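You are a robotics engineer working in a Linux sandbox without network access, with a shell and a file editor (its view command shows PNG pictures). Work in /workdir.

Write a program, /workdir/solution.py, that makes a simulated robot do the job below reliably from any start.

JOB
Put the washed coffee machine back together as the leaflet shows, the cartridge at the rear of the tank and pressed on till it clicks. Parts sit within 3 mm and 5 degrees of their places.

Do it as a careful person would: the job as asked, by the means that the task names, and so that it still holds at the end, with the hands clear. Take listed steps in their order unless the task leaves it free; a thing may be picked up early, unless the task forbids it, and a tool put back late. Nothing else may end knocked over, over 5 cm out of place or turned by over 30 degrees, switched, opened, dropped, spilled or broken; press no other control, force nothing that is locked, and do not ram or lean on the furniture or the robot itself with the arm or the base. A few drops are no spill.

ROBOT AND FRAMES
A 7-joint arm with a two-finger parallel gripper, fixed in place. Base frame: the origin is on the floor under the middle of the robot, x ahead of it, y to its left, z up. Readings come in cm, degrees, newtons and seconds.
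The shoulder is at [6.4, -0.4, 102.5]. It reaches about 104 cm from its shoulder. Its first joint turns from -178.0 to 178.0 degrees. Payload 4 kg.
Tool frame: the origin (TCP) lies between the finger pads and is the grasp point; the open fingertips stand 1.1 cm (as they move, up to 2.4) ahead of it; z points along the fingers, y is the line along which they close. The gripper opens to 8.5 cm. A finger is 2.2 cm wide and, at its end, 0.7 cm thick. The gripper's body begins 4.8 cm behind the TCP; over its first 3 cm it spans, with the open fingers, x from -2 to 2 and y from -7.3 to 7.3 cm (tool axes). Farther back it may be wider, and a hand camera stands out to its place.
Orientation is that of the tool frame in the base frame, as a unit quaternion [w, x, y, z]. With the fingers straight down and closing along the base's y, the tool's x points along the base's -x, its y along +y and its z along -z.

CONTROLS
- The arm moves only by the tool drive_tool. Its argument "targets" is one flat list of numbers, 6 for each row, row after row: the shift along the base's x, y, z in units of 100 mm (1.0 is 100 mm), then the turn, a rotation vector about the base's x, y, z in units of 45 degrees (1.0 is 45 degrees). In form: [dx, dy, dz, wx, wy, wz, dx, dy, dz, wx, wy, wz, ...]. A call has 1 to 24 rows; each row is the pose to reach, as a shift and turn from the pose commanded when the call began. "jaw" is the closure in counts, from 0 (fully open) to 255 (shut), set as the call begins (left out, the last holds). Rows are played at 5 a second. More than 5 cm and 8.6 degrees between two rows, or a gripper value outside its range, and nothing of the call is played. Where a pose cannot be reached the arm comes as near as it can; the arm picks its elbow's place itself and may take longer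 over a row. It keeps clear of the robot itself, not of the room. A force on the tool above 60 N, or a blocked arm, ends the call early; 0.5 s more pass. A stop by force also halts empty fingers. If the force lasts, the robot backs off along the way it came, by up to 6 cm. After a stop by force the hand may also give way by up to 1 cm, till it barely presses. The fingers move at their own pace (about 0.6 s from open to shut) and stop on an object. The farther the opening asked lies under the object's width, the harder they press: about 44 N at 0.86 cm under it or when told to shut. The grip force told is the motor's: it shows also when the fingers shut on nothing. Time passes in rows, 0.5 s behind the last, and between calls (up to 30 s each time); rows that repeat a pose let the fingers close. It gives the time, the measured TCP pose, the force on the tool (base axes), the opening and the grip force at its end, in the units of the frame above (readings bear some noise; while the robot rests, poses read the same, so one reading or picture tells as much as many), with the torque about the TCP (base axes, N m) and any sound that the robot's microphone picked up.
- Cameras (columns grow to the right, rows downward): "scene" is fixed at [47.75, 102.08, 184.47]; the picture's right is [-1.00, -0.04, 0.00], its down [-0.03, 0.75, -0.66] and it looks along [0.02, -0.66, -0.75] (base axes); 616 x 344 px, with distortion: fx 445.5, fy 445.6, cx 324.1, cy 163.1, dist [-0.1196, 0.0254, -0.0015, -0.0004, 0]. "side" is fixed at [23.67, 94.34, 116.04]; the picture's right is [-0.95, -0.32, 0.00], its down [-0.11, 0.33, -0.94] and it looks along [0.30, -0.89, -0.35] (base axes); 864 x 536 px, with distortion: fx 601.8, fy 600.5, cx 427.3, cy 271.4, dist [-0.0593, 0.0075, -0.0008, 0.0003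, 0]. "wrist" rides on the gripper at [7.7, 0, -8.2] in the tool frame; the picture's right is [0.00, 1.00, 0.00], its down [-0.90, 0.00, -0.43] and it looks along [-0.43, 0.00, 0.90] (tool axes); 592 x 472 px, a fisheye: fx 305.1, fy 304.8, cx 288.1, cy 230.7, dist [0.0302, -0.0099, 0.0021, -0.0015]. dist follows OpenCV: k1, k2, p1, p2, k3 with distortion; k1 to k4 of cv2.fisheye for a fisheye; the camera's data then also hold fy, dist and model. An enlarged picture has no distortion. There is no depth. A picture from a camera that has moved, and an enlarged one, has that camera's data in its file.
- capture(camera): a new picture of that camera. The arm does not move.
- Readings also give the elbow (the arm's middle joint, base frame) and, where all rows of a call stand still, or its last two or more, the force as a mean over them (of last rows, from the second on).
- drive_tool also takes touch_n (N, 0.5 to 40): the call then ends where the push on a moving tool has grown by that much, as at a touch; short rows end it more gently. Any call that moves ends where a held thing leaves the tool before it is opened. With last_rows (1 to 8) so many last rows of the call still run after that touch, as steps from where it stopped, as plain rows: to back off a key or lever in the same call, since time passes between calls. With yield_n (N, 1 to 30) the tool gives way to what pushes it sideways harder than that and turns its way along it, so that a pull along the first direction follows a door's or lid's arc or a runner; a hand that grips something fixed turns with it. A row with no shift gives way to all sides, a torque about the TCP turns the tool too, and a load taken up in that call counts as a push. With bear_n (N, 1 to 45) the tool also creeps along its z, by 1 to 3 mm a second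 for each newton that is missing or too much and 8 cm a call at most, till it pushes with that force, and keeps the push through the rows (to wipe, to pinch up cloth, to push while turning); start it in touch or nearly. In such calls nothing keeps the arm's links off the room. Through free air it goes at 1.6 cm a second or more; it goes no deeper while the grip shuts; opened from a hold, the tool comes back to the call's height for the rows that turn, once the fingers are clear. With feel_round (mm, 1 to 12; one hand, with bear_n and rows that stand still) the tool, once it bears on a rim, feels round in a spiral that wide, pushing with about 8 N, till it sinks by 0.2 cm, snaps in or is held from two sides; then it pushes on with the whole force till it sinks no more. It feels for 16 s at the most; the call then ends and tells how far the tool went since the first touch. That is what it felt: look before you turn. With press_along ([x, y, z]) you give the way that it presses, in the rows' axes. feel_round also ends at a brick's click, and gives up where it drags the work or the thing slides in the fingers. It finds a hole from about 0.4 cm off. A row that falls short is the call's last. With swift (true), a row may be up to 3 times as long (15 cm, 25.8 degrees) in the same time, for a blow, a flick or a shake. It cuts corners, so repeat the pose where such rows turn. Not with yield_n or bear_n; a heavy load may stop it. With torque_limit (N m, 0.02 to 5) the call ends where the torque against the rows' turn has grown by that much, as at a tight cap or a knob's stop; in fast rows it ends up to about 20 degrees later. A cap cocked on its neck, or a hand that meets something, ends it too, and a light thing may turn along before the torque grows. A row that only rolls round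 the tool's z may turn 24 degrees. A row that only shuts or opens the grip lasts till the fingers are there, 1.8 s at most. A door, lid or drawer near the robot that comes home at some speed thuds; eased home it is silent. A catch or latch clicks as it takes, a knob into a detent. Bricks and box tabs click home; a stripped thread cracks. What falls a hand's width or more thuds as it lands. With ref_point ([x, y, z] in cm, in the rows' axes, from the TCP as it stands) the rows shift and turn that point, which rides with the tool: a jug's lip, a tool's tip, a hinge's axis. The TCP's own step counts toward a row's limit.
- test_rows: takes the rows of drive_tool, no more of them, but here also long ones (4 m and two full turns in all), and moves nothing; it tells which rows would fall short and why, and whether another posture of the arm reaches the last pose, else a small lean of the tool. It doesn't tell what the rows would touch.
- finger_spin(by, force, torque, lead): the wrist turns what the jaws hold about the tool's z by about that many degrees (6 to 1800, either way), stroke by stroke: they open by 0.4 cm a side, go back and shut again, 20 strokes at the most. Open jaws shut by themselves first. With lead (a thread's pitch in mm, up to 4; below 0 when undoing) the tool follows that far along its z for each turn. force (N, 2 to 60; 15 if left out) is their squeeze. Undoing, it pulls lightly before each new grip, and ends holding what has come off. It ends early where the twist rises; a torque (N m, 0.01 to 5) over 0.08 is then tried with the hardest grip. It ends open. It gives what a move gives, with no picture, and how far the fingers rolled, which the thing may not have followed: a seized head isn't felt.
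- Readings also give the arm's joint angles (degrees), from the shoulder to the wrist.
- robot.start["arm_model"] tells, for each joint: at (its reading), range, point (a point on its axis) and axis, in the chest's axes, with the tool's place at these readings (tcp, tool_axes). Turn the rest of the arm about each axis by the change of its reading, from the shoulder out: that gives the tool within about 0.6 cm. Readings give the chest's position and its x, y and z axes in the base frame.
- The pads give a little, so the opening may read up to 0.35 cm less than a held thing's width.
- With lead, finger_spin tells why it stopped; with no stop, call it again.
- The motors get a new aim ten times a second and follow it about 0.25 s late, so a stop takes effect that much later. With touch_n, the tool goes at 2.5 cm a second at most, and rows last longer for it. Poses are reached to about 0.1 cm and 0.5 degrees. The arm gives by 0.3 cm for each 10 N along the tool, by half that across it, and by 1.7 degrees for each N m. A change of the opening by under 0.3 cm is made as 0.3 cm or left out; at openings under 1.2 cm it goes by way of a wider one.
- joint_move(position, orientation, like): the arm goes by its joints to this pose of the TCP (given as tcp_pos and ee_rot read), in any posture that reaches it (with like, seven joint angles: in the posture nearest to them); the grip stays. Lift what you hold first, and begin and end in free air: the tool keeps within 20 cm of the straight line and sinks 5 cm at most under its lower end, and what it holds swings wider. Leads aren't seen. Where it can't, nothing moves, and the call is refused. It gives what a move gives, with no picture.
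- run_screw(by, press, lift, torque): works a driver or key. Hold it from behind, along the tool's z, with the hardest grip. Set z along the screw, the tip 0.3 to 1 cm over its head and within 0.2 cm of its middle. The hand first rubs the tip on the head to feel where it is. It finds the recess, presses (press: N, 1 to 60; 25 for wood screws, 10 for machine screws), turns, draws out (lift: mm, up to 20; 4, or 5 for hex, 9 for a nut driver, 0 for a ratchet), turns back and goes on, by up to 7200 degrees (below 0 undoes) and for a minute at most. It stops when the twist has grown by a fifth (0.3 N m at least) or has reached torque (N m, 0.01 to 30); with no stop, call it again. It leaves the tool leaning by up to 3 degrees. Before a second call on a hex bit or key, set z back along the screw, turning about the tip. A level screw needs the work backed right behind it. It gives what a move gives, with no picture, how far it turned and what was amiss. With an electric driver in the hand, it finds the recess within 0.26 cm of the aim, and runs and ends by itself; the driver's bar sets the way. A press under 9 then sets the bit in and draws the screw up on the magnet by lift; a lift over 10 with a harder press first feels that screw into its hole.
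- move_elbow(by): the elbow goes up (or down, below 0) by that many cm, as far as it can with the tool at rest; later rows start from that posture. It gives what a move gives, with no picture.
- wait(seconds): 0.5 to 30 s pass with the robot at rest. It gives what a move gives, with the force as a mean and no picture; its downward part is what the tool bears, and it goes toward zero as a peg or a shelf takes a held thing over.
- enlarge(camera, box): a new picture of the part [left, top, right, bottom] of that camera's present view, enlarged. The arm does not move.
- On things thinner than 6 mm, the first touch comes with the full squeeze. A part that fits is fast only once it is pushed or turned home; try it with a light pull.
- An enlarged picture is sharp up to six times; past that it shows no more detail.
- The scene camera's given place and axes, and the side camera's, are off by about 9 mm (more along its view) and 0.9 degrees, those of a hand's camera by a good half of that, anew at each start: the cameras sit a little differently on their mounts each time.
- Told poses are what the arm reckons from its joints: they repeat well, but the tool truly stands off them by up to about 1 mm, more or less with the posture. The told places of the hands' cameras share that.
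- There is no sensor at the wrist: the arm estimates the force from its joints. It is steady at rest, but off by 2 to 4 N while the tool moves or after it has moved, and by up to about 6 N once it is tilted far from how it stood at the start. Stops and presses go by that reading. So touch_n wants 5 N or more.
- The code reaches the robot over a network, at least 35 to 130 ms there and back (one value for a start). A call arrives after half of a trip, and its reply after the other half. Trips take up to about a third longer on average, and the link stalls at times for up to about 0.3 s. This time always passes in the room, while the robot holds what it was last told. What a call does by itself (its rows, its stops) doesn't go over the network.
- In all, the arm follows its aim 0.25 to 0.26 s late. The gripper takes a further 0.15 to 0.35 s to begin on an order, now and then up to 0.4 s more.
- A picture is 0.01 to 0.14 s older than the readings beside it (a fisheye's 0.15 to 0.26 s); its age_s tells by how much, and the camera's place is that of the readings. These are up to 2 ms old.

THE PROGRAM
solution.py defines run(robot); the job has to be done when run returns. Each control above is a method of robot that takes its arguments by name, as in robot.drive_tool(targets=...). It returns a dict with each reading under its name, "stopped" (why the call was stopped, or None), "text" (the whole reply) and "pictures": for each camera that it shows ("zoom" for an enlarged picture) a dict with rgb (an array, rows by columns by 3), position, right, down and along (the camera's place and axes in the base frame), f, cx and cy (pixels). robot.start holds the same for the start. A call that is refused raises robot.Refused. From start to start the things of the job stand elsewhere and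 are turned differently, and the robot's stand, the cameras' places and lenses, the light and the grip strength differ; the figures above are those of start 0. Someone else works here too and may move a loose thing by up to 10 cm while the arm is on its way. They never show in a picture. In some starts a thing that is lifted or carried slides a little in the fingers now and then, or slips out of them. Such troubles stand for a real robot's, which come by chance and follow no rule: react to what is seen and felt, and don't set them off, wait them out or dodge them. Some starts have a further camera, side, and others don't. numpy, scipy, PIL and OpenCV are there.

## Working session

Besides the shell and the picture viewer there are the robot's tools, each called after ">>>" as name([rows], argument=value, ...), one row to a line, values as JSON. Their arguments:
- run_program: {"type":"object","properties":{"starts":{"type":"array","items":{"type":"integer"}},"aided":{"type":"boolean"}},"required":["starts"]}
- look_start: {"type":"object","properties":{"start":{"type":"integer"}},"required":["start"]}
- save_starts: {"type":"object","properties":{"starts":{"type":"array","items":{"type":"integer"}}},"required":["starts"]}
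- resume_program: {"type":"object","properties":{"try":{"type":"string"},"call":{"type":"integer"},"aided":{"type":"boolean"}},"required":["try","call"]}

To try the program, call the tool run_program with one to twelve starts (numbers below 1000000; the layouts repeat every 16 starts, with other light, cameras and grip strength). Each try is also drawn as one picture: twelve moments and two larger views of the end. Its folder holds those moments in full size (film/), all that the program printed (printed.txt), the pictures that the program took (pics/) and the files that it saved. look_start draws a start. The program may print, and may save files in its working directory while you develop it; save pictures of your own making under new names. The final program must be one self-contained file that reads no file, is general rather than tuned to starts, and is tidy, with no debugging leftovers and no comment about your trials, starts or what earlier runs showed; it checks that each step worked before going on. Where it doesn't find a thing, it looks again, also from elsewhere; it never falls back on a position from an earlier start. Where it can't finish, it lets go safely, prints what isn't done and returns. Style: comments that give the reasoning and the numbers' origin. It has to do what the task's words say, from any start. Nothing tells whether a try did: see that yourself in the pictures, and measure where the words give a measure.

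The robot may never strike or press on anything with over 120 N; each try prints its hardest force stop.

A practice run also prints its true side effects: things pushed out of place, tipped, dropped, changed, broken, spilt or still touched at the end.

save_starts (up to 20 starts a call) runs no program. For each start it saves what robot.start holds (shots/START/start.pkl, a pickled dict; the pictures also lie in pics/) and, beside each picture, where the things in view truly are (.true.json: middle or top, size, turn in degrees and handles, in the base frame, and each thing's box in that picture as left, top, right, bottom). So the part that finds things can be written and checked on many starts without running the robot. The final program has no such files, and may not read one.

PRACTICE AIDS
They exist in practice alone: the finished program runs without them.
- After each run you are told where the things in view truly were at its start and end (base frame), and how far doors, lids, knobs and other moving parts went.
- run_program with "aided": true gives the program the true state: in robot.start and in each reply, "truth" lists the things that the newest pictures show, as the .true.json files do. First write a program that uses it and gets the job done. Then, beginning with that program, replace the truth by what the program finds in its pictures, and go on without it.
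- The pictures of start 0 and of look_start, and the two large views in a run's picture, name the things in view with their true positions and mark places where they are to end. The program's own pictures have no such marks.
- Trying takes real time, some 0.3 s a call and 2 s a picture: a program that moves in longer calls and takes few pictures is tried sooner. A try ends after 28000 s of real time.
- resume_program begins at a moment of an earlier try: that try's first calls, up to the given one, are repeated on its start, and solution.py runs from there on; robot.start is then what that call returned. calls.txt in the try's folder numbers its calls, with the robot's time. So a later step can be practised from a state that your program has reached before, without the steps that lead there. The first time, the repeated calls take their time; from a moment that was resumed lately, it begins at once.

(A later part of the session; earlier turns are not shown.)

```bash
cd /workdir && cat src/c_vision.py src/d_arm.py
```

```text
from b_parts import *


# ----------------------------------------------------------------------------------------
# Pictures.
# ----------------------------------------------------------------------------------------
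def camera_pose(picture):
    return frame(picture['position'], picture['right'], picture['down'], picture['along'])


def lens_pixels(picture, points):
    """Where points, given in the camera's frame, fall in a picture that has lens distortion."""
    matrix = np.array([[picture['f'], 0, picture['cx']], [0, picture['fy'], picture['cy']], [0, 0, 1]])
    project = cv2.fisheye.projectPoints if picture['model'] == 'fisheye' else cv2.projectPoints
    points = np.ascontiguousarray(points, float).reshape(-1, 1, 3)
    return project(points, np.zeros(3), np.zeros(3), matrix, np.array(picture['dist'], float))[0][:, 0]


def sample(image, uv):
    """The image's values at the pixel positions in an array of rows by columns by 2."""
    uv = uv.astype(np.float32)
    return cv2.remap(image, uv[..., 0], uv[..., 1], cv2.INTER_LINEAR, borderMode=cv2.BORDER_REPLICATE)


def tones(rgb):
    """Log brightness, redness and blueness. A change of light or exposure only shifts these."""
    r, g, b = np.moveaxis(np.log(cv2.GaussianBlur(rgb.astype(np.float32), (0, 0), 1.0) + 8), -1, 0)
    return np.stack([(r + g + b) / 3, r - g, b - g], -1)


# How much the bare table varies in those three within a picture.
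TABLE_SPREAD = np.array([0.22, 0.025, 0.035], np.float32)


def table_likeness(tone, table):
    return np.exp(-0.5 * np.sum(((tone - table) / TABLE_SPREAD) ** 2, -1))


def table_tone(tone):
    """The commonest of the light ones among these tones: the floor and most parts are darker."""
    tone = tone[::len(tone) // 600 + 1]
    tone = tone[tone[:, 0] > np.percentile(tone[:, 0], 85) - 0.5]
    like = table_likeness(tone[:, None], tone)
    weights = like[like.sum(1).argmax()]
    return weights @ tone / weights.sum()


def find_table(pictures, hand):
    """The table's frame: the rectangle of its size that covers most of what has its colour.
    That is the commonest light colour within reach, on the side where the hand starts."""
    span = np.arange(-170, 171.0)
    x, y = np.meshgrid(span, span)
    ground = np.stack([x, y, np.full_like(x, TABLE_HEIGHT)], -1)
    in_reach = (np.abs(np.hypot(x, y) - 70) < 25) & (np.abs(wrap(heading((x, y)) - heading(hand))) < 50)
    evidence = np.zeros(x.shape, np.float32)
    for picture in pictures:
        local = apply(inv(camera_pose(picture)), ground)
        uv = lens_pixels(picture, local).reshape(*x.shape, 2)
        seen = (local[..., 2] > 0.6 * np.linalg.norm(local, axis=-1)) & np.all(
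            (uv > 0) & (uv < picture['rgb'].shape[1::-1]), -1)
        tone = sample(tones(picture['rgb']), uv)
        # Things hide parts of the table, so another colour tells less than its own does.
        evidence += seen * (table_likeness(tone, table_tone(tone[seen & in_reach])) - 0.15)
    best = (-np.inf, None)
    for yaw in range(0, 180, 2):
        turned = cv2.getRotationMatrix2D((170, 170), yaw, 1)
        cover = cv2.blur(cv2.warpAffine(evidence, turned, x.shape), tuple(2 * TABLE_HALF.astype(int) + 1))
        _, score, _, spot = cv2.minMaxLoc(cover)
        if score > best[0]:
            middle = cv2.invertAffineTransform(turned) @ [*spot, 1] - 170
            best = (score, shift(*middle, TABLE_HEIGHT) @ turn(Z, yaw))
    table = best[1]
    return table if table[:2, 1] @ table[:2, 3] > 0 else table @ turn(Z, 180)


class Camera:
    """The wrist camera. `mount` is how it truly sits against its told pose; see `fit`."""

    def __init__(self, robot, tool, table):
        self.robot, self.lens, self.table = robot, robot.start['pictures']['wrist'], table
        self.on_tool = inv(tool) @ camera_pose(self.lens)
        self.mount = np.eye(4)

    def view(self, tool, opening, middle, radius):
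        """An enlarged picture of the ball round `middle`, as far as the camera sees it."""
        local = apply(inv(tool @ self.on_tool), middle)
        size = np.array(self.lens['rgb'].shape[1::-1])
        half = np.clip(self.lens['f'] * np.arctan2(radius, np.linalg.norm(local)), 45, size[1] / 2 - 1)
        centre = np.clip(lens_pixels(self.lens, local)[0], half, size - half)
        box = [int(v) for v in (*(centre - half), *(centre + half))]
        picture = self.robot.enlarge(camera='wrist', box=box)['pictures']['zoom']
        return View(picture, self, tool, opening)


class View:
    """A picture without distortion, with the pose and opening that the hand had."""

    def __init__(self, picture, camera, tool, opening):
        self.rgb, self.camera, self.tool, self.maps = picture['rgb'], camera, tool, {}
        self.told, self.f = camera_pose(picture), picture['f']
        self.centre = np.array([picture['cx'], picture['cy']])
        self.size = np.array(self.rgb.shape[1::-1])
        self.fingers = finger_model(round(opening, 1))

    @property
    def pose(self):
        return self.told @ self.camera.mount

    def light(self):
        """Log brightness makes edges in shade and in light alike; the offset holds the grain down."""
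        return np.log(self.rgb.astype(np.float32) / 255 + 0.12)

    def tone(self):
        """The picture's tones less those of the table in it."""
        tone = tones(self.rgb)
        uv = np.stack(np.meshgrid(*[np.arange(4, size, 8) for size in self.size]), -1).reshape(-1, 2)
        table = self.camera.table
        spots = apply(inv(table), self.point_at(uv, table[2, 3]))
        uv = uv[np.all(np.abs(spots[:, :2]) < TABLE_HALF, 1)] if np.mean(np.abs(spots[:, :2]) < TABLE_HALF) > 0.6 else uv
        return tone - table_tone(tone[uv[:, 1], uv[:, 0]]).astype(np.float32)

    def point_at(self, uv, height):
        """Where the rays through these pixels reach that height."""
        pose = self.pose
        rays = (uv - self.centre) / self.f @ pose[:3, :2].T + pose[:3, 2]
        return pose[:3, 3] + rays * (height - pose[2, 3]) / np.minimum(rays[..., 2:], -1e-3)

    def nears(self, body, more=0.0):
        """Whether the ball round a body, made larger by `more`, reaches into the picture."""
        middle = apply(body[1], body[0].middle)
        scale = self.scale(middle)
        off = np.abs(self.pixels(middle) - self.size / 2) - self.size / 2
        return scale < self.f / 3 and off.max() < (body[0].reach + more) * scale

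    def pixels(self, points):
        local = apply(inv(self.pose), points)
        return local[..., :2] / np.maximum(local[..., 2:], 1e-3) * self.f + self.centre

    def scale(self, point):
        """Pixels to a centimetre at that point."""
        return self.f / max(apply(inv(self.pose), point)[2], 1e-3)

    def shows(self, points, bodies=()):
        """Which points are in the picture, and behind neither a finger nor a body (model, pose)."""
        uv = self.pixels(points)
        seen = np.all((uv > 3) & (uv < self.size - 4), 1)
        for model, pose in [(self.fingers, self.tool), *bodies]:
            back = inv(pose)
            seen[seen] = ~model.hides(apply(back, self.pose[:3, 3]), apply(back, points[seen]))
        return seen

    def edges(self, body, others):
        """The body's visible edges, a point every 5 pixels: points and directions in its own frame."""
        model, pose = body
        middle = apply(pose, model.middle)
        contour = model.contour(apply(inv(pose), self.pose[:3, 3]), max(5 / self.scale(middle), model.reach / 60))
        seen = self.shows(apply(pose, contour['points']), [other for other in others if other is not body])
        return {key: value[seen] for key, value in contour.items()}

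    def steps_across(self, uv, normals, reach):
        """The six strongest steps in colour along each normal: where (pixels), and how clear (0 to 1)."""
        offsets = np.arange(-reach, reach + 1.0)
        lines = uv[:, None] + offsets[:, None] * normals[:, None]
        beside = normals[:, None, ::-1] * [-1, 1]
        profile = sum(sample(self.light, lines + k * beside) for k in range(-2, 3)) / 5
        slope = np.linalg.norm(gaussian_filter1d(profile, 0.9, axis=1, order=1), axis=2)
        a, b, c = slope[:, :-2], slope[:, 1:-1], slope[:, 2:]
        peaks = np.where((b > a) & (b >= c), b, 0)
        places = offsets[1:-1] + np.clip(0.5 * (a - c) / np.minimum(a - 2 * b + c, -1e-9), -0.5, 0.5)
        best = np.argsort(-peaks, 1)[:, :6]
        return np.take_along_axis(places, best, 1), np.take_along_axis(peaks, best, 1)


# ----------------------------------------------------------------------------------------
# Fitting a model's edges to pictures.
# ----------------------------------------------------------------------------------------
# The slope of log brightness, per pixel, at which an edge counts half: twice that of the grain.
FAINT_EDGE = 0.03


class Guess:
    """Bodies (model, pose) that move as one, and how far they may be off: `give` holds cm and
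    degrees along and about the axes of the frame `about`. `fit` corrects the poses, and sets
    `support` to the share of their edges that the pictures bear out."""

    def __init__(self, bodies, give, about):
        self.bodies, self.give, self.about = list(bodies), np.array(give, float), about
        self.motion, self.support, self.count = np.eye(4), 0.0, 0

    @property
    def pose(self):
        return self.bodies[0][1]

    def move(self, motion):
        self.bodies = [(model, motion @ pose) for model, pose in self.bodies]
        self.about, self.motion = motion @ self.about, motion @ self.motion


def fit(views, guesses, others, spread=0.5, calibrate=False):
    """Moves the guesses till their edges lie on those in the pictures; `others` may hide them.
    `spread` is how far from its model edge a picture edge is looked for at first (cm). With
    `calibrate`, which takes views from several sides, the camera's mount and the height that
    all the guesses stand at are corrected too."""
    camera = views[0].camera
    # The mount is said to be off by about 0.5 cm and 0.5 degrees.
    give = np.concatenate([guess.give for guess in guesses] + [calibrate * np.r_[[0.6] * 6, 2.0]])
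    weights, total = 1 / np.maximum(give, 1e-4) ** 2, np.zeros(len(give))
    for step, width in enumerate(np.geomspace(spread, 0.04, 4 + int(4 * spread ** 0.5 * (1 + calibrate)))):
        if step % 2 == 0:
            bodies = [body for guess in guesses for body in guess.bodies] + others
            edges = [(view, g, b, view.edges(body, bodies)) for view in views
                     for g, guess in enumerate(guesses) for b, body in enumerate(guess.bodies) if view.nears(body)]
        rows = []
        for view, g, b, edge in edges:
            if len(edge['points']) > 3:
                own, common, *found = edge_rows(view, guesses[g].bodies[b][1], edge, guesses[g].about, width)
                slopes = np.zeros((len(own), len(give)))
                slopes[:, 6 * g:6 * g + 6], slopes[:, -7:] = own, common
                rows.append((slopes, *found, np.full(len(own), g)))
        if not rows:
            return
        slopes, offsets, strength, widths, owner = (np.concatenate(column) for column in zip(*rows))
        clear = strength ** 2 / (strength ** 2 + FAINT_EDGE ** 2)
        change = np.zeros(len(give))
        for _ in range(4):
            # Each point weighs the steps near it, strong ones more, against having no edge at all.
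            nearness = np.exp(-0.5 * ((offsets - (slopes @ change)[:, None]) / widths[:, None]) ** 2)
            belief = clear * (1 + np.minimum(strength / 0.1, 2)) * nearness
            belief /= belief.sum(1, keepdims=True) + 0.15
            # Neighbouring points share their errors, so ten of them count as one.
            weighted = slopes.T / widths ** 2 / 10
            change = np.linalg.solve(weighted * belief.sum(1) @ slopes + np.diag(weights),
                                     weighted @ np.sum(belief * offsets, 1) - weights * total)
        total += change
        borne_out = np.max(clear * nearness ** 0.5, 1)
        for g, guess in enumerate(guesses):
            guess.move(shift(0, 0, change[-1]) @ guess.about @ twist(change[6 * g:6 * g + 6]) @ inv(guess.about))
            guess.count = np.sum(owner == g)
            # A few points prove little: ten without an edge are counted in.
            guess.support = borne_out[owner == g].sum() / (guess.count + 10)
        if calibrate:
            camera.mount = camera.mount @ twist(change[-7:-1])


def edge_rows(view, pose, edge, about, width):
    """For each edge point: how it moves across its edge with its body's pose, and with the mount
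    and the height; the steps found across it (cm), their strengths, and the width they count in."""
    points = apply(pose, edge['points'])
    uv = view.pixels(points)
    tangent = unit(view.pixels(points + 0.01 * edge['tangent'] @ pose[:3, :3].T) - uv)
    normals = tangent[:, ::-1] * [-1, 1]
    local = apply(inv(view.pose), points)
    scale = view.f / local[:, 2]
    offsets, strength = view.steps_across(uv, normals, min(int(3 * width * scale.mean()) + 4, 120))
    across = np.column_stack([normals, -np.sum(normals * local[:, :2], 1) / local[:, 2]])
    turned = across @ (inv(about) @ view.pose)[:3, :3].T
    own = np.hstack([turned, np.radians(np.cross(apply(inv(about), points), turned))])
    common = np.column_stack([-across, -np.radians(np.cross(local, across)), across @ view.pose[2, :3]])
    return own, common, offsets / scale[:, None], strength, np.maximum(width, 1 / scale)


# ----------------------------------------------------------------------------------------
# Searching pictures for a part.
# ----------------------------------------------------------------------------------------
# The parts' colours as ranges of the three tones less the table's, from pictures in varied light.
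COLOURS = {
    'dark': [(-9, -0.6), (-0.09, 0.02), (-0.02, 0.2)],
    'brown': [(-9, -0.5), (0.08, 0.55), (-0.4, 0.02)],
    'gold': [(-9, 9), (0.05, 0.7), (-9, -0.45)],
    'red': [(-1.5, 9), (0.22, 9), (-0.15, 0.15)],
    'blue': [(-1.5, 9), (-9, -0.16), (0.2, 9)],
    'teal': [(-1.1, -0.3), (-0.25, -0.06), (0.03, 0.2)],
    'glass': [(-0.7, -0.1), (-0.14, -0.03), (0.0, 0.08)],
    'steel': [(-0.9, 9), (-0.06, 0.005), (0.025, 0.13)],
    'white': [(-0.7, 9), (-0.035, 0.005), (0.025, 0.08)],
    'paper': [(-1.5, 9), (-0.06, 0.03), (0.025, 0.13)],
}
DIRECTIONS = 8
# A search covers tiles of this many cells to either side; a cell is a 22nd of the part's reach.
TILE = 20


def colour_match(tone, colour):
    """1 inside the colour's ranges, falling to 0 a little outside them."""
    low, high = np.array(COLOURS[colour], np.float32).T
    outside = np.maximum(low - tone, tone - high) / np.array([0.25, 0.03, 0.02], np.float32)
    return np.clip(1 - outside.max(-1), 0, 1)


def colour_support(views, body, others):
    """The share of the body's visible surface that has its colour in the pictures."""
    model, pose = body
    points, face = model.surface(300)
    points, matches = apply(pose, points), [np.zeros(3)]
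    for view in filter(lambda view: view.nears(body), views):
        seen = model.facing(apply(inv(pose), view.pose[:3, 3]))[face]
        seen[seen] = view.shows(points[seen], [body, *others])
        tone = sample(view.tone, view.pixels(points)[None])[0]
        matches += [colour_match(tone[seen & (model.colours[face] == colour)], colour)
                    for colour in set(model.colours)]
    return float(np.concatenate(matches).mean())


def feature_maps(view, level):
    """The picture, shrunk by 2 ** (level / 2), as maps of how well each spot suits an edge of
    each direction, each colour, and the lack of each colour (0 to 100)."""
    if level not in view.maps:
        size = tuple(np.round(view.size / 2 ** (level / 2)).astype(int))
        light = cv2.resize(view.light, size, interpolation=cv2.INTER_AREA)
        gx, gy = (cv2.Sobel(light, cv2.CV_32F, *order) / 8 for order in ((1, 0), (0, 1)))
        power = np.sum(gx ** 2 + gy ** 2, -1)
        maps = []
        for angle in np.arange(DIRECTIONS) * np.pi / DIRECTIONS:
            share = np.sum((gx * np.cos(angle) + gy * np.sin(angle)) ** 2, -1) / (power + 1e-9)
            edge = cv2.dilate(share ** 3 * power / (power + (1.5 * FAINT_EDGE) ** 2), np.ones((3, 3)))
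            # Where there are edges all round, as in print, one more means little.
            maps.append(edge - 0.5 * cv2.blur(edge, (15, 15)))
        tone = cv2.resize(view.tone, size, interpolation=cv2.INTER_AREA)
        colours = [colour_match(tone, colour) for colour in COLOURS]
        maps = (100 * np.clip(maps + colours + [1 - colour for colour in colours], 0, 1)).astype(np.uint8)
        view.maps[level] = np.pad(maps, ((0, 0), (2 * TILE + 1,) * 2, (2 * TILE + 1,) * 2), constant_values=20)
    return view.maps[level]


@functools.lru_cache(maxsize=None)
def template(model, direction):
    """A model as seen from a direction: 64 edge points, their directions, and 48 points for
    colour with their maps' numbers, the last 16 of them just outside the outline."""
    eye = model.middle + 6 * model.reach * unit(direction)
    contour = model.contour(eye, model.reach / 25)
    points, face = model.surface(400)
    seen = model.facing(eye)[face] & ~model.hides(eye, points)
    beside = contour['points'] + contour['out'] * model.reach / 8
    free = ~model.hides(eye, beside + model.reach * unit(beside - eye) * 2)

    def evenly(among, count):
        return np.flatnonzero(among)[np.linspace(0, np.sum(among) - 1, count).astype(int)]

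    edge, inside, outside = evenly(np.ones(len(free)), 64), evenly(seen, 32), evenly(free, 16)
    maps = [DIRECTIONS + list(COLOURS).index(model.colours[f]) for f in np.r_[face[inside], contour['face'][outside]]]
    return (contour['points'][edge], contour['tangent'][edge], np.concatenate([points[inside], beside[outside]]),
            np.array(maps) + len(COLOURS) * (np.arange(48) >= 32))


def match_tile(view, model, poses, cell):
    """Slides the pictures of a model at these poses over a tile. Returns the best score and pose."""
    middle = apply(poses[0], model.middle)
    level = max(0, round(2 * np.log2(cell * view.scale(middle))))
    maps, zoom = feature_maps(view, level), 2 ** (level / 2)
    sights = np.einsum('nji,j->ni', poses[:, :3, :3], unit(view.pose[:3, 3] - middle))
    points, tangents, spots, spot_maps = (np.array(column) for column in zip(
        *[template(model, tuple(np.round(3 * sight))) for sight in sights]))

    def pixels(local):
        return view.pixels(local @ poses[:, :3, :3].transpose(0, 2, 1) + poses[:, None, :3, 3])

    run = pixels(points + 0.01 * tangents) - pixels(points)
    edge_maps = np.round(np.arctan2(run[..., 0], -run[..., 1]) / np.pi * DIRECTIONS).astype(int) % DIRECTIONS
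    windows = np.lib.stride_tricks.sliding_window_view(maps, (2 * TILE + 1,) * 2, axis=(1, 2))
    corner = np.round((pixels(np.concatenate([points, spots], 1)) + 0.5) / zoom + TILE + 0.5).astype(int)
    corner = np.clip(corner, 0, np.array(windows.shape[2:0:-1]) - 1)
    scores = windows[np.hstack([edge_maps, spot_maps]), corner[..., 1], corner[..., 0]].sum(1, dtype=np.uint16)
    best, row, column = np.unravel_index(scores.argmax(), scores.shape)
    found = view.point_at(view.pixels(middle) + zoom * (np.array([column, row]) - TILE), middle[2])
    return scores.max() / 100 / corner.shape[1], shift(found - middle) @ poses[best]


def search(views, part, rests, around, radius, table):
    """Rough poses of a part resting on the table within the radius, the best first."""
    model = part.model
    cell = max(model.reach / 22, 0.17)
    pitch = 1.8 * TILE * cell
    span = np.arange(-np.ceil(radius / pitch - 0.5), np.ceil(radius / pitch - 0.5) + 1) * pitch
    found = []
    for rest in rests:
        # Turning an upright part by a turn that leaves it the same shows nothing new.
        turns = part.turns if abs(rest[2, 2]) > 0.99 else 1
        turned = np.array([turn(Z, yaw) @ rest for yaw in (np.arange(0, 360 / turns, 7.5) if turns else [0])])
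        for x, y in itertools.product(span, span):
            spot = apply(inv(table), around)[:2] + (x, y)
            if np.hypot(x, y) < radius + pitch / 2 and np.all(np.abs(spot) < TABLE_HALF + pitch / 4):
                poses = shift(apply(table, (*spot, 0))) @ turned
                middle = apply(poses[0], model.middle)
                found += [match_tile(view, model, poses, cell) for view in views
                          if view.nears((model, poses[0]), pitch / 2 - model.reach)
                          and view.scale(middle) * cell > 0.7]
    return [pose for _, pose in sorted(found, key=lambda match: -match[0])]
from c_vision import *


# ----------------------------------------------------------------------------------------
# The arm.
# ----------------------------------------------------------------------------------------
class Trouble(Exception):
    """A step didn't go as it should; the message says what was seen or felt."""


class Missing(Trouble):
    """A thing can't be found, so that trying again is of no use."""


# Shoulder to elbow, elbow to wrist and wrist to TCP, from the robot's arm model.
UPPER_ARM, FOREARM, HAND = 42.08, 31.43, 30.95
# The wrist is kept 0.9 cm short of the stretched arm and 2 cm short of the folded one.
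FARTHEST, NEAREST = 72.6, 26.5
# A row may take 5 cm and 8.6 degrees; a call 24 rows.
ROW_CM, ROW_DEGREES, ROWS = 4.0, 7.0, 24
FINGERS_DOWN = turn(X, 180)


def line(a, b, count=20):
    """Poses along the straight way from a to b."""
    spin = rotvec(b @ inv(a))
    return np.array([shift(a[:3, 3] + u * (b - a)[:3, 3]) @ twist(np.r_[0, 0, 0, u * spin]) @ shift(-a[:3, 3]) @ a
                     for u in np.linspace(0, 1, count)])


def paced(way, pace=ROW_CM):
    """Rows along a way of closely spaced poses. It starts and ends with a half step, so that
    corners aren't cut and a held part isn't jerked."""
    turns = Rotation.from_matrix(way[:, :3, :3])
    lengths = np.maximum(np.linalg.norm(np.diff(way[:, :3, 3], axis=0), axis=1) / pace,
                         np.degrees((turns[1:] * turns[:-1].inv()).magnitude()) / ROW_DEGREES) + 1e-6
    gone = np.r_[0, np.cumsum(lengths)]
    count = int(np.ceil(gone[-1]))
    marks = np.r_[(np.arange(count) + 0.5) / count, 1] * gone[-1]
    rows = np.tile(np.eye(4), (len(marks), 1, 1))
    rows[:, :3, :3] = Slerp(gone, turns)(marks).as_matrix()
    rows[:, :3, 3] = np.column_stack([np.interp(marks, gone, way[:, k, 3]) for k in range(3)])
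    return rows


def elbow_up(wrist):
    """For wrist points, from the shoulder: the elbow, the forearm's direction and the elbow's axis."""
    span = np.linalg.norm(wrist, axis=-1, keepdims=True)
    out = wrist / span
    side = unit(np.cross(Z, out))
    ahead = (UPPER_ARM ** 2 - FOREARM ** 2 + span ** 2) / (2 * span)
    elbow = ahead * out + np.sqrt(np.maximum(UPPER_ARM ** 2 - ahead ** 2, 0)) * np.cross(out, side)
    return elbow, unit(wrist - elbow), side


class Arm:
    """Moves the robot and keeps its latest readings."""

    def __init__(self, robot):
        self.robot = robot
        start = robot.start
        model = start['arm_model']
        self.shoulder = np.add(start['chest position'], [*model['point'][0][:2], model['point'][1][2]])
        self.clicks = 0
        self.note(start)

    def note(self, reply):
        w, x, y, z = reply['ee_rot']
        self.pose = frame(reply['tcp_pos'], *Rotation.from_quat([x, y, z, w]).as_matrix().T)
        self.opening = float(np.clip(reply['gripper_width'], 0, FULL_OPENING))
        self.force = np.array(reply.get('mean force', reply['contact_force']), float)
        self.angles, self.elbow, self.stopped = reply['joint angles'], reply['elbow'], reply['stopped']
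        self.clicks += any('click' in str(value) for key, value in reply.items() if 'sound' in key)

    # ------------------------------------------------------------------ reach
    def wrist(self, poses):
        return poses[..., :3, 3] - HAND * poses[..., :3, 2] - self.shoulder

    def posture(self, poses, like=None):
        """Tool poses as the arm has them with its elbow up: the wrist's bearing, radius and height
        from the shoulder, and its roll, bend and spin (the last three joints). The arm's limits
        are plain bounds on these, so it can follow any straight line between two postures. Of
        the wrist's two ways to bend, it is the one with less roll, or the one `like` these angles."""
        x, z, wrist = poses[..., :3, 0], poses[..., :3, 2], self.wrist(poses)
        _, fore, side = elbow_up(wrist)
        hinge = unit(np.cross(fore, z))
        usual = side if like is None else apply(turn(fore, like[4]), side)
        hinge = hinge * np.where(np.sum(hinge * usual, -1, keepdims=True) < 0, -1, 1)

        def angle(a, b, c):
            return np.degrees(np.arctan2(np.sum(a * b, -1), np.sum(a * c, -1)))

        return np.stack([angle(wrist, Y, X), np.linalg.norm(wrist[..., :2], axis=-1), wrist[..., 2],
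                         angle(hinge, np.cross(fore, side), side), angle(z, np.cross(hinge, fore), fore),
                         angle(x, hinge, np.cross(z, hinge))], -1)

    def pose_of(self, posture):
        bearing, radius, height, roll, bend, spin = posture
        wrist = radius * radial(bearing) + height * Z
        _, fore, side = elbow_up(wrist)
        hinge = apply(turn(fore, roll), side)
        z = apply(turn(hinge, bend), fore)
        x = apply(turn(z, -spin), np.cross(z, hinge))
        return frame(self.shoulder + wrist + HAND * z, x, np.cross(z, x), z)

    def strain(self, poses):
        """What each tool pose costs the arm: 0 if it is easy, infinite if it is out of reach. The
        limits leave room, as the arm moves its elbow and that changes the wrist's angles."""
        _, radius, height, roll, bend, spin = np.moveaxis(self.posture(poses), -1, 0)
        span = np.hypot(radius, height)
        out = np.linalg.norm(poses[..., :2, 3] - self.shoulder[:2], axis=-1)
        cost = 0
        for value, easy, limit in ((span, 67, FARTHEST), (span, 34, NEAREST), (bend, 100, 114), (bend, -25, -90),
                                   (np.abs(bend), 25, 10), (np.abs(roll), 50, 115), (np.abs(spin), 100, 155),
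                                   (out, 28, 20), (radius, 28, 20)):
            share = np.maximum((value - easy) / (limit - easy), 0)
            cost = cost + np.where(share > 1, np.inf, 1.5 * share ** 2)
        return cost

    def within_reach(self, pose):
        """The pose moved level as far as the wrist needs to reach it, and leaning out if that
        would bend the wrist too far."""
        _, radius, height = self.posture(pose)[:3]
        limits = np.sqrt(np.maximum(np.array([NEAREST + 1, FARTHEST - 0.2]) ** 2 - height ** 2, 20 ** 2))
        moved = shift(self.wrist(pose) * [1, 1, 0] * (np.clip(radius, *limits) / radius - 1)) @ pose
        return self.pose_of(np.minimum(self.posture(moved), [999, 999, 999, 999, 114, 999]))

    # ------------------------------------------------------------------ moves
    def play(self, poses, **options):
        """Drives through the poses; tells whether it got to the last. Each call's rows count from
        the measured pose, which takes out what the arm sags under a load."""
        poses = list(poses)
        while poses:
            rows = np.array([np.r_[pose[:3, 3] - self.pose[:3, 3], rotvec(pose @ inv(self.pose))]
                             for pose in poses[:ROWS]])
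            # Far round, rotation vectors lie farther apart than the turns they stand for.
            too_far = np.linalg.norm(np.diff(rows[:, 3:], axis=0), axis=1) > 8.3
            count = 1 + np.argmax(too_far) if too_far.any() else len(rows)
            targets = (rows[:count] / np.repeat([10, 45], 3)).ravel().tolist()
            self.note(self.robot.drive_tool(targets=targets, **options))
            miss = inv(poses[count - 1]) @ self.pose
            if self.stopped or np.linalg.norm(miss[:3, 3]) > 0.8 or np.linalg.norm(rotvec(miss)) > 1.3:
                return False
            poses = poses[count:]
        return True

    def glide(self, pose, pace=2.0, **options):
        """Goes straight to a pose nearby and comes to rest there."""
        return self.play([*paced(line(self.pose, pose, 2), pace), pose], **options)

    def open_to(self, opening):
        """Sets the fingers and stands still till they are there (1.4 s, with their delay)."""
        jaw = int(round(255 * np.clip(1 - opening / FULL_OPENING, 0, 1)))
        self.note(self.robot.drive_tool(targets=[0.0] * 6 * 5, jaw=jaw))

    def elbow_off(self):
        """How far the elbow is from its highest place, for which all the moves are worked out."""
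        return np.linalg.norm(self.shoulder + elbow_up(self.wrist(self.pose))[0] - self.elbow)

    def raise_elbow(self):
        self.note(self.robot.move_elbow(by=40))

    def unwind(self, pose):
        """Goes to a pose in free air by the joints, ending with the elbow up and nothing twisted."""
        bearing, _, _, roll, bend, spin = self.posture(pose)
        elbow, fore, _ = elbow_up(self.wrist(pose))
        like = [bearing, angle_between(elbow, Z), 0, angle_between(elbow, fore), roll, bend, spin]
        self.note(self.robot.joint_move(position=pose[:3, 3].tolist(), like=[float(angle) for angle in like],
                                        orientation=np.roll(Rotation.from_matrix(pose[:3, :3]).as_quat(), 1).tolist()))
```

```bash
cd /workdir && cat src/e_scene.py src/f_plan.py
```

```text
from d_arm import *


# ----------------------------------------------------------------------------------------
# Where things are, and ways between them.
# ----------------------------------------------------------------------------------------
def placed(poses, balls):
    """Balls given in a frame, for each of that frame's poses."""
    centres = balls[..., :3] @ np.swapaxes(poses[..., :3, :3], -1, -2) + poses[..., None, :3, 3]
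    return np.concatenate([centres, np.broadcast_to(balls[..., 3:], (*centres.shape[:-1], 1))], -1)


def gaps_to(model, pose, balls, most):
    """How far each ball is from a thing; no more is told than `most`."""
    gaps = np.full(balls.shape[:-1], float(most))
    local = apply(inv(pose), balls[..., :3])
    outside = np.abs(local - model.middle) - model.half
    near = np.maximum(np.maximum(outside[..., 0], outside[..., 1]), outside[..., 2]) - balls[..., 3] < most
    gaps[near] = np.minimum(model.distance(local[near]) - balls[..., 3][near], most)
    return gaps


class Scene:
    """The table and the poses of the things on it. A part in the hand is not among them.
    `bases` tells for parts in the machine or the block which of the two they are in."""

    def __init__(self, table):
        self.table, self.poses, self.bases = table, {}, {}

    @property
    def height(self):
        return self.table[2, 3]

    def group(self, name):
        """A thing and the parts that are in it."""
        return [name] + [part for part, base in self.bases.items() if base == name]

    def bodies(self, names=None, without=()):
        return [(PARTS[name].model, self.poses[name]) for name in (self.poses if names is None else names)
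                if name not in without]

    def move(self, name, motion):
        for part in self.group(name):
            self.poses[part] = motion @ self.poses[part]

    def remove(self, name):
        self.bases.pop(name, None)
        return self.poses.pop(name, None)

    def safe_height(self, balls):
        """How high each ball has to pass, given that a thing may have been moved by 10 cm since it
        was seen: over the loose parts (12 cm), and near the machine over that too. Until the
        leaflet is found, that (26 cm) may stand anywhere."""
        safe = np.full(balls.shape[:-1], self.height + (13 if 'leaflet' in self.poses else 29))
        if 'machine' in self.poses:
            top = max(apply(pose, model.points)[:, 2].max() for model, pose in self.bodies(self.group('machine')))
            outside = np.abs(apply(inv(self.poses['machine']), balls[..., :3])) - PARTS['machine'].model.half
            near = np.linalg.norm(np.maximum(outside[..., :2], 0), axis=-1) < 10 + balls[..., 3]
            safe[near] = np.maximum(safe[near], top + 1)
        return safe

    def clearance(self, balls, without=(), most=3.0, table_spare=0.0):
        """The least gap of each set of balls to the table, the room and the things. Walls and a
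        counter stand just past the table's ends and back."""
        if not balls.size:
            return np.zeros(balls.shape[:-2])
        x, y, z = np.moveaxis(apply(inv(self.table), balls[..., :3]), -1, 0)
        room = np.minimum(TABLE_HALF[0] - np.abs(x), TABLE_HALF[1] - y) - balls[..., 3]
        gaps = np.minimum(room, (z - balls[..., 3]) * (1 + table_spare))
        flat = balls.reshape(-1, 4)
        low, high = (flat[:, :3] - flat[:, 3:]).min(0), (flat[:, :3] + flat[:, 3:]).max(0)
        for model, pose in self.bodies(without=without):
            middle = apply(pose, model.middle)
            if np.linalg.norm(middle - np.clip(middle, low, high)) < model.reach + most:
                gaps = np.minimum(gaps, gaps_to(model, pose, balls, most))
        return np.minimum(gaps.min(-1), most)


def arm_balls(arm, poses, balls):
    """The hand's balls at each pose, and the forearm's, which may pass low over the machine."""
    wrist = arm.wrist(poses)[..., None, :]
    forearm = arm.shoulder + wrist + np.array([[0.2], [0.4], [0.6]]) * (elbow_up(wrist)[0] - wrist)
    forearm = np.concatenate([forearm, np.full((*forearm.shape[:-1], 1), 5.0)], -1)
    return np.concatenate([placed(poses, balls), forearm], -2)


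def route(arm, scene, goal, balls, balls_after):
    """Rows that go up and over to a pose, and rows that come down to it, where the hand has
    `balls_after`. The way is the lowest that keeps 2.5 cm from everything, or as near to that
    as its ends allow, and that over a distance stays above the scene's safe height."""
    lowest = [np.min(placed(pose, held) @ [0, 0, 1, -1]) for pose, held in ((arm.pose, balls), (goal, balls_after))]
    ends = np.array([arm.pose, goal])

    def rise(pose, by):
        return np.array([arm.within_reach(shift(0, 0, h) @ pose) if h else pose for h in np.linspace(0, max(by, 0), 8)])

    def swing(a, b):
        a, b = arm.posture(a, arm.angles), arm.posture(b)
        a[3:] = arm.angles[4:] + wrap(a[3:] - arm.angles[4:])
        return np.array([arm.pose_of(posture) for posture in np.linspace(a, b, 30)])

    near = np.linalg.norm((goal - arm.pose)[:2, 3]) < 6 and np.linalg.norm(rotvec(goal @ inv(arm.pose))) < 30
    best = (-np.inf, None)
    for height in [0] * bool(near) + list(scene.height + np.arange(14.5, 48, 3)):
        up, down = rise(arm.pose, height - lowest[0]), rise(goal, height - lowest[1])[::-1]
        legs = [up, swing(up[-1], down[0]), down]
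        poses = [np.concatenate([leg[:1], paced(leg, 2.0)]) for leg in legs]
        around = [arm_balls(arm, leg, held) for leg, held in zip(poses, (balls, balls, balls_after))]
        gaps = np.concatenate([scene.clearance(leg) for leg in around])
        gone = np.linalg.norm(np.concatenate(poses)[:, None, :3, 3] - ends[:, :3, 3], axis=-1)
        spare = np.min(gaps - np.minimum(2.5, np.min(gaps[[0, -1]] + 0.1 * gone, 1)))
        if not near:
            spare -= 0.1 * max(np.max(scene.safe_height(around[1]) - around[1] @ [0, 0, 1, -1]), 0)
        if gaps.min() > min(0.3, gaps[0], gaps[-1]) - 0.1 and spare > best[0] + 0.02:
            best = (spare, legs)
        if best[0] > -0.15:
            break
    if best[1] is None:
        raise Trouble('there is no free way for the arm')
    up, over, down = ([] if np.allclose(leg[0], leg[-1], atol=1e-3) else list(paced(leg)) for leg in best[1])
    return up + over + [best[1][2][0]], down


@functools.lru_cache(maxsize=None)
def sight_frames():
    """Frames whose z looks down at the origin, up to 50 degrees off the vertical, rolled all round."""
    return np.array([turn(radial(side), slant) @ turn(Z, roll) @ FINGERS_DOWN
                     for slant in range(0, 51, 10) for side in range(0, 360 if slant else 1, 30)
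                     for roll in range(0, 360, 20)])


def viewpoints(arm, scene, camera, target, distance, balls):
    """Tool poses that put the target 14 degrees above the middle of the wrist picture, clear of
    the fingers, with their costs and their lines of sight."""
    sights = sight_frames()
    poses = shift(target) @ sights @ shift(0, 0, -distance) @ turn(X, -14) @ inv(camera.on_tool)
    cost = arm.strain(poses) + np.abs(arm.posture(poses)[:, 5]) / 200
    fit_for_it = np.isfinite(cost)
    poses, cost, sights = poses[fit_for_it], cost[fit_for_it], sights[fit_for_it]
    clear = scene.clearance(arm_balls(arm, poses, balls), most=4) >= 4
    return poses[clear], cost[clear], sights[clear, :3, 2]
from e_scene import *


# ----------------------------------------------------------------------------------------
# Choosing grips. A part has to be held in a way that suits both where it lies and where it is
# to go. Where there is none, it is set down on the way and taken again.
# ----------------------------------------------------------------------------------------
# The open fingers stand this far off each side of a part: three times the camera's usual error.
# Where room is short, as in the machine, less has to do.
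GAP, TIGHT_GAP = 0.5, 0.3
# The hand comes in along its fingers from this far, where the camera sees past their tips.
APPROACH = 6.0
# How far the fingertips pass a site, how far it is off the pads' middle line, and the cost of that.
BITES = [(2.0, 0, 0), (1.3, 0, 0.1), (0.8, 0, 0.3), (0.5, 0, 0.7),
         (0.8, 0.5, 0.7), (0.8, -0.5, 0.7), (0.45, 0.6, 1.3), (0.45, -0.6, 1.3), (0.35, 0.8, 2.0), (0.35, -0.8, 2.0)]
# Setting a part down and taking it again costs as much as a poor grip.
REGRIP = 3.0


def opened(width, gap=GAP):
    return min(round(width + 2 * gap, 1), FULL_OPENING)


def hands(openings):
    """The hand's balls for each of these openings."""
    return np.array([hand_balls(round(float(opening), 1)) for opening in openings])


@functools.lru_cache(maxsize=None)
def grips(name):
    """All the ways to hold a part: tool poses in its frame, their widths and their costs."""
    part, found = PARTS[name], []
    for site in part.sites:
        z = unit(np.cross(site.across, np.cross(-Z if abs(site.across[2]) < 0.9 else X, site.across)))
        poses, costs = zip(*[(frame(site.point, np.cross(y, z), y, z) @ turn(Y, lean)
                              @ shift(side, 0, bite - fingertip(site.width)), site.cost + cost)
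                             for y in (site.across, -site.across) for lean in range(0, 360, 10)
                             for bite, side, cost in BITES])
        poses, costs = np.array(poses), np.array(costs)
        # Nothing but the pads may touch the part, neither on the way in nor while they shut.
        for opening, back in [(site.width + 0.4, 0)] + [(opened(site.width), back) for back in (0, 1.5, 3, APPROACH)]:
            balls = placed(poses @ shift(0, 0, -back), hand_balls(round(opening, 1)))
            free = gaps_to(part.model, np.eye(4), balls, 0.3).min(-1) > (0.25 if back else 0.1)
            poses, costs = poses[free], costs[free]
        found.append((poses, np.full(len(poses), site.width), costs))
    return [np.concatenate(column) for column in zip(*found)]


class Station:
    """A place for a part, in its `base` or on the table; it comes in straight down by `depth`.
    `cost` holds what each grip (a column) costs there in each way that the hand may stand (a
    row). At first that is only the strain on the arm; `check` adds the nearness of other things."""

    def __init__(self, planner, pose, base=None, depth=0.0):
        self.planner, self.pose, self.base, self.depth = planner, pose, base, depth
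        self.approach, self.gap = (APPROACH / 2, TIGHT_GAP) if base == 'machine' else (APPROACH, planner.gap)
        falls = np.arange(0, planner.part.fall + 0.1, 0.5) if base else [0]
        self.ways = [(shift(0, 0, fall) @ pose @ likeness, roll, fall)
                     for likeness in planner.part.likenesses() for roll in planner.rolls for fall in falls]
        self.seated = np.array([fall == 0 for _, _, fall in self.ways])
        tools = np.array([self.tool(way, slice(None)) for way in range(len(self.ways))])
        _, _, up = np.moveaxis(tools[..., 2, :3], -1, 0)
        tips = tools[..., 2, 3] + up * fingertip(planner.widths) - 1.1 * np.abs(tools[..., 2, 0])
        likely = (up < 0.1) & (tips > planner.scene.height + 0.1)
        tools, arm = tools[likely], planner.arm
        self.cost = np.full(likely.shape, np.inf, np.float32)
        # An upright hand sees and feels best.
        self.cost[likely] = (np.max([arm.strain(poses) for poses in (tools, *self.ends(tools))], 0)
                             + (angle_between(tools[:, :3, 2], -Z) / 60) ** 2)
        self.cost += np.array([[(roll / 6) ** 2 + 0.7 * fall] for _, roll, fall in self.ways])
        self.checked = ~np.isfinite(self.cost).any(0)

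    def tool(self, way, grip):
        pose, roll, _ = self.ways[way]
        return pose @ self.planner.grips[grip] @ shift(0, 0, 1.5) @ turn(X, roll) @ shift(0, 0, -1.5)

    def ends(self, tools):
        """Where the hand is, clear of the station, without the part and with it."""
        return tools @ shift(0, 0, -self.approach), shift(0, 0, self.depth + 1.2) @ tools

    def check(self, chosen):
        planner = self.planner
        ways, columns = np.nonzero(np.isfinite(self.cost[:, chosen]))
        columns = chosen[columns]
        tools = np.array([self.tool(way, grip) for way, grip in zip(ways, columns)])
        shut, wide = hands(planner.widths[columns]), hands(opened(w, self.gap) for w in planner.widths[columns])
        back, above = self.ends(tools)
        gaps = np.full(len(tools), 1.5)
        for poses, balls in ((tools, wide), (tools, shut), (tools @ shift(0, 0, -2), wide), (back, wide),
                             (shift(0, 0, self.depth / 2) @ tools, shut), (above, shut)):
            free = gaps > 0.2
            # The table is flat and its height is known well, so the hand may go nearer to it.
            gaps[free] = np.minimum(gaps[free], planner.scene.clearance(
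                arm_balls(planner.arm, poses[free], balls[free]), [planner.name], 1.5, table_spare=0.6))
        self.cost[ways, columns] += np.where(gaps > 0.2, 2 * (1 - gaps / 1.5) ** 2, np.inf)
        self.checked[chosen] = True


class Planner:
    """Finds the cheapest way to get a part to its seat, from where it lies or, with `held` (the
    tool's pose in its frame, and the width), from the hand."""

    def __init__(self, arm, scene, name, held=None):
        self.arm, self.scene, self.name, self.part, self.held = arm, scene, name, PARTS[name], held
        self.grips, self.widths, self.costs = grips(name)
        self.block = scene.poses.get('block')
        if held:
            self.grips, self.widths, self.costs = (
                np.concatenate([[own], rest]) for own, rest in zip((*held, 0), grips(name)))

    def next_step(self, seat, to_seat=True):
        """The station that the hand goes to next, the part's pose and the tool's there, and the
        grip's width. Without `to_seat` a held part is set down in any case."""
        # Rolling the hand about its x gains reach, but the part has to tip as it is taken or let go.
        for self.gap, self.rolls in ((GAP, [0]), (TIGHT_GAP, [0]), (GAP, [0, -7, 7, -14, 14])):
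            start = None if self.held else self.present()
            goal = Station(self, seat, 'machine', self.part.depth)
            best = self.cheapest(start, goal, []) if to_seat else (np.inf, None)
            if best[0] > 2.5 * REGRIP:
                best = min(best, self.cheapest(start, goal, self.stopovers(), to_seat), key=lambda plan: plan[0])
            if np.isfinite(best[0]):
                self.total, self.path = best
                station, grip = self.path[0]
                way = np.where(station.seated | bool(self.held), station.cost[:, grip], np.inf).argmin()
                return station, station.ways[way][0], station.tool(way, grip), self.widths[grip], self.grips[grip]
        raise Trouble(f'no grip gets the {self.name} to its place')

    def present(self):
        base = self.scene.bases.get(self.name)
        return Station(self, self.scene.poses[self.name], base, {'machine': self.part.depth, 'block': BLOCK_DEPTH}.get(base, 0))

    def stopovers(self):
        """Free places on the table in easy reach, and the holes in the block that suit the part."""
        scene, part = self.scene, self.part
        x, y = np.meshgrid(np.arange(-46, 47, 2.0), np.arange(-28, 15, 2.0))
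        spots = apply(scene.table, np.column_stack([x.ravel(), y.ravel(), np.ones(x.size)]))
        radius = np.linalg.norm(spots[:, :2] - self.arm.shoulder[:2], axis=1)
        room = np.full(len(spots), 14.0)
        for model, pose in scene.bodies(without=[self.name]):
            room = np.minimum(room, gaps_to(model, pose, np.column_stack([spots, 0 * radius]), 14))
        merit = np.where(room > np.linalg.norm(part.model.half[:2]) + 2.5, room - np.abs(radius - 50) / 3, -np.inf)
        stations = []
        for _ in range(4):
            if not np.isfinite(merit.max()):
                break
            spot = spots[merit.argmax()] - Z
            for rest in part.rests[:part.steady]:
                turns = part.turns if abs(rest[2, 2]) > 0.99 else 1
                if room[merit.argmax()] > np.abs(apply(rest, part.model.points)[:, :2]).max() + 2.5:
                    stations += [Station(self, shift(spot) @ turn(Z, yaw) @ rest)
                                 for yaw in (np.arange(0, 360 / turns, 45) if turns else [0])]
            merit[np.linalg.norm(spots - spot, axis=1) < 12] = -np.inf
        if self.name in BLOCK_HOLES and 'block' in scene.poses:
            stations += [Station(self, scene.poses['block'] @ BLOCK_HOLES[self.name] @ turn(Z, yaw), 'block', BLOCK_DEPTH)
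                         for yaw in (range(0, 360, 30) if part.turns else [0])]
        return stations

    def cheapest(self, start, goal, stopovers, to_seat=True):
        """The cost and the (station, grip) steps of the best plan with up to two stopovers. Plans
        are made on what is known, and what they rely on is then checked, till one holds."""
        stations = [goal, *stopovers] + [start] * (not self.held)
        first = np.where(np.arange(len(self.grips)) == 0, 0, np.inf)

        def rows(station):
            # Unchecked grips are expected to cost a little more, or all would be checked in turn.
            return np.array([station.cost.min(0), station.cost[station.seated].min(0)]) + 0.7 * ~station.checked

        put, take = table = np.stack([rows(station) for station in stations], 1)
        between = slice(1, 1 + len(stopovers))
        while True:
            # onward[n][s, g]: the cost from bringing the part to station s in grip g, with n stopovers left.
            onward = []
            left = np.r_[0, np.full(len(stopovers), np.inf)]
            for _ in range(3):
                onward.append(put[:len(left)] + self.costs + left[:, None])
                left[1:] = REGRIP + (take[between] + onward[-1].min(0)).min(1)
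            if not to_seat:
                onward[-1][0] = np.inf
            path, through = [], []
            here, taking = start, (first if self.held else take[-1])
            total = np.min(taking + onward[-1].min(0))
            if not np.isfinite(total):
                return np.inf, None
            for ahead in onward[::-1]:
                costs = taking + ahead
                index, grip = np.unravel_index(costs.argmin(), costs.shape)
                for station in filter(None, (here, stations[index])):
                    path.append((station, grip))
                    through.append(costs[index])
                here, taking = stations[index], take[index]
                if here is goal:
                    break
            if all(station.checked[grip] for station, grip in path):
                return total, path
            for (station, grip), costs in zip(path, through):
                if not station.checked[grip]:
                    order = np.argsort(costs)
                    station.check(order[~station.checked[order] & np.isfinite(costs[order])][:16])
                    table[:, stations.index(station)] = rows(station)
```

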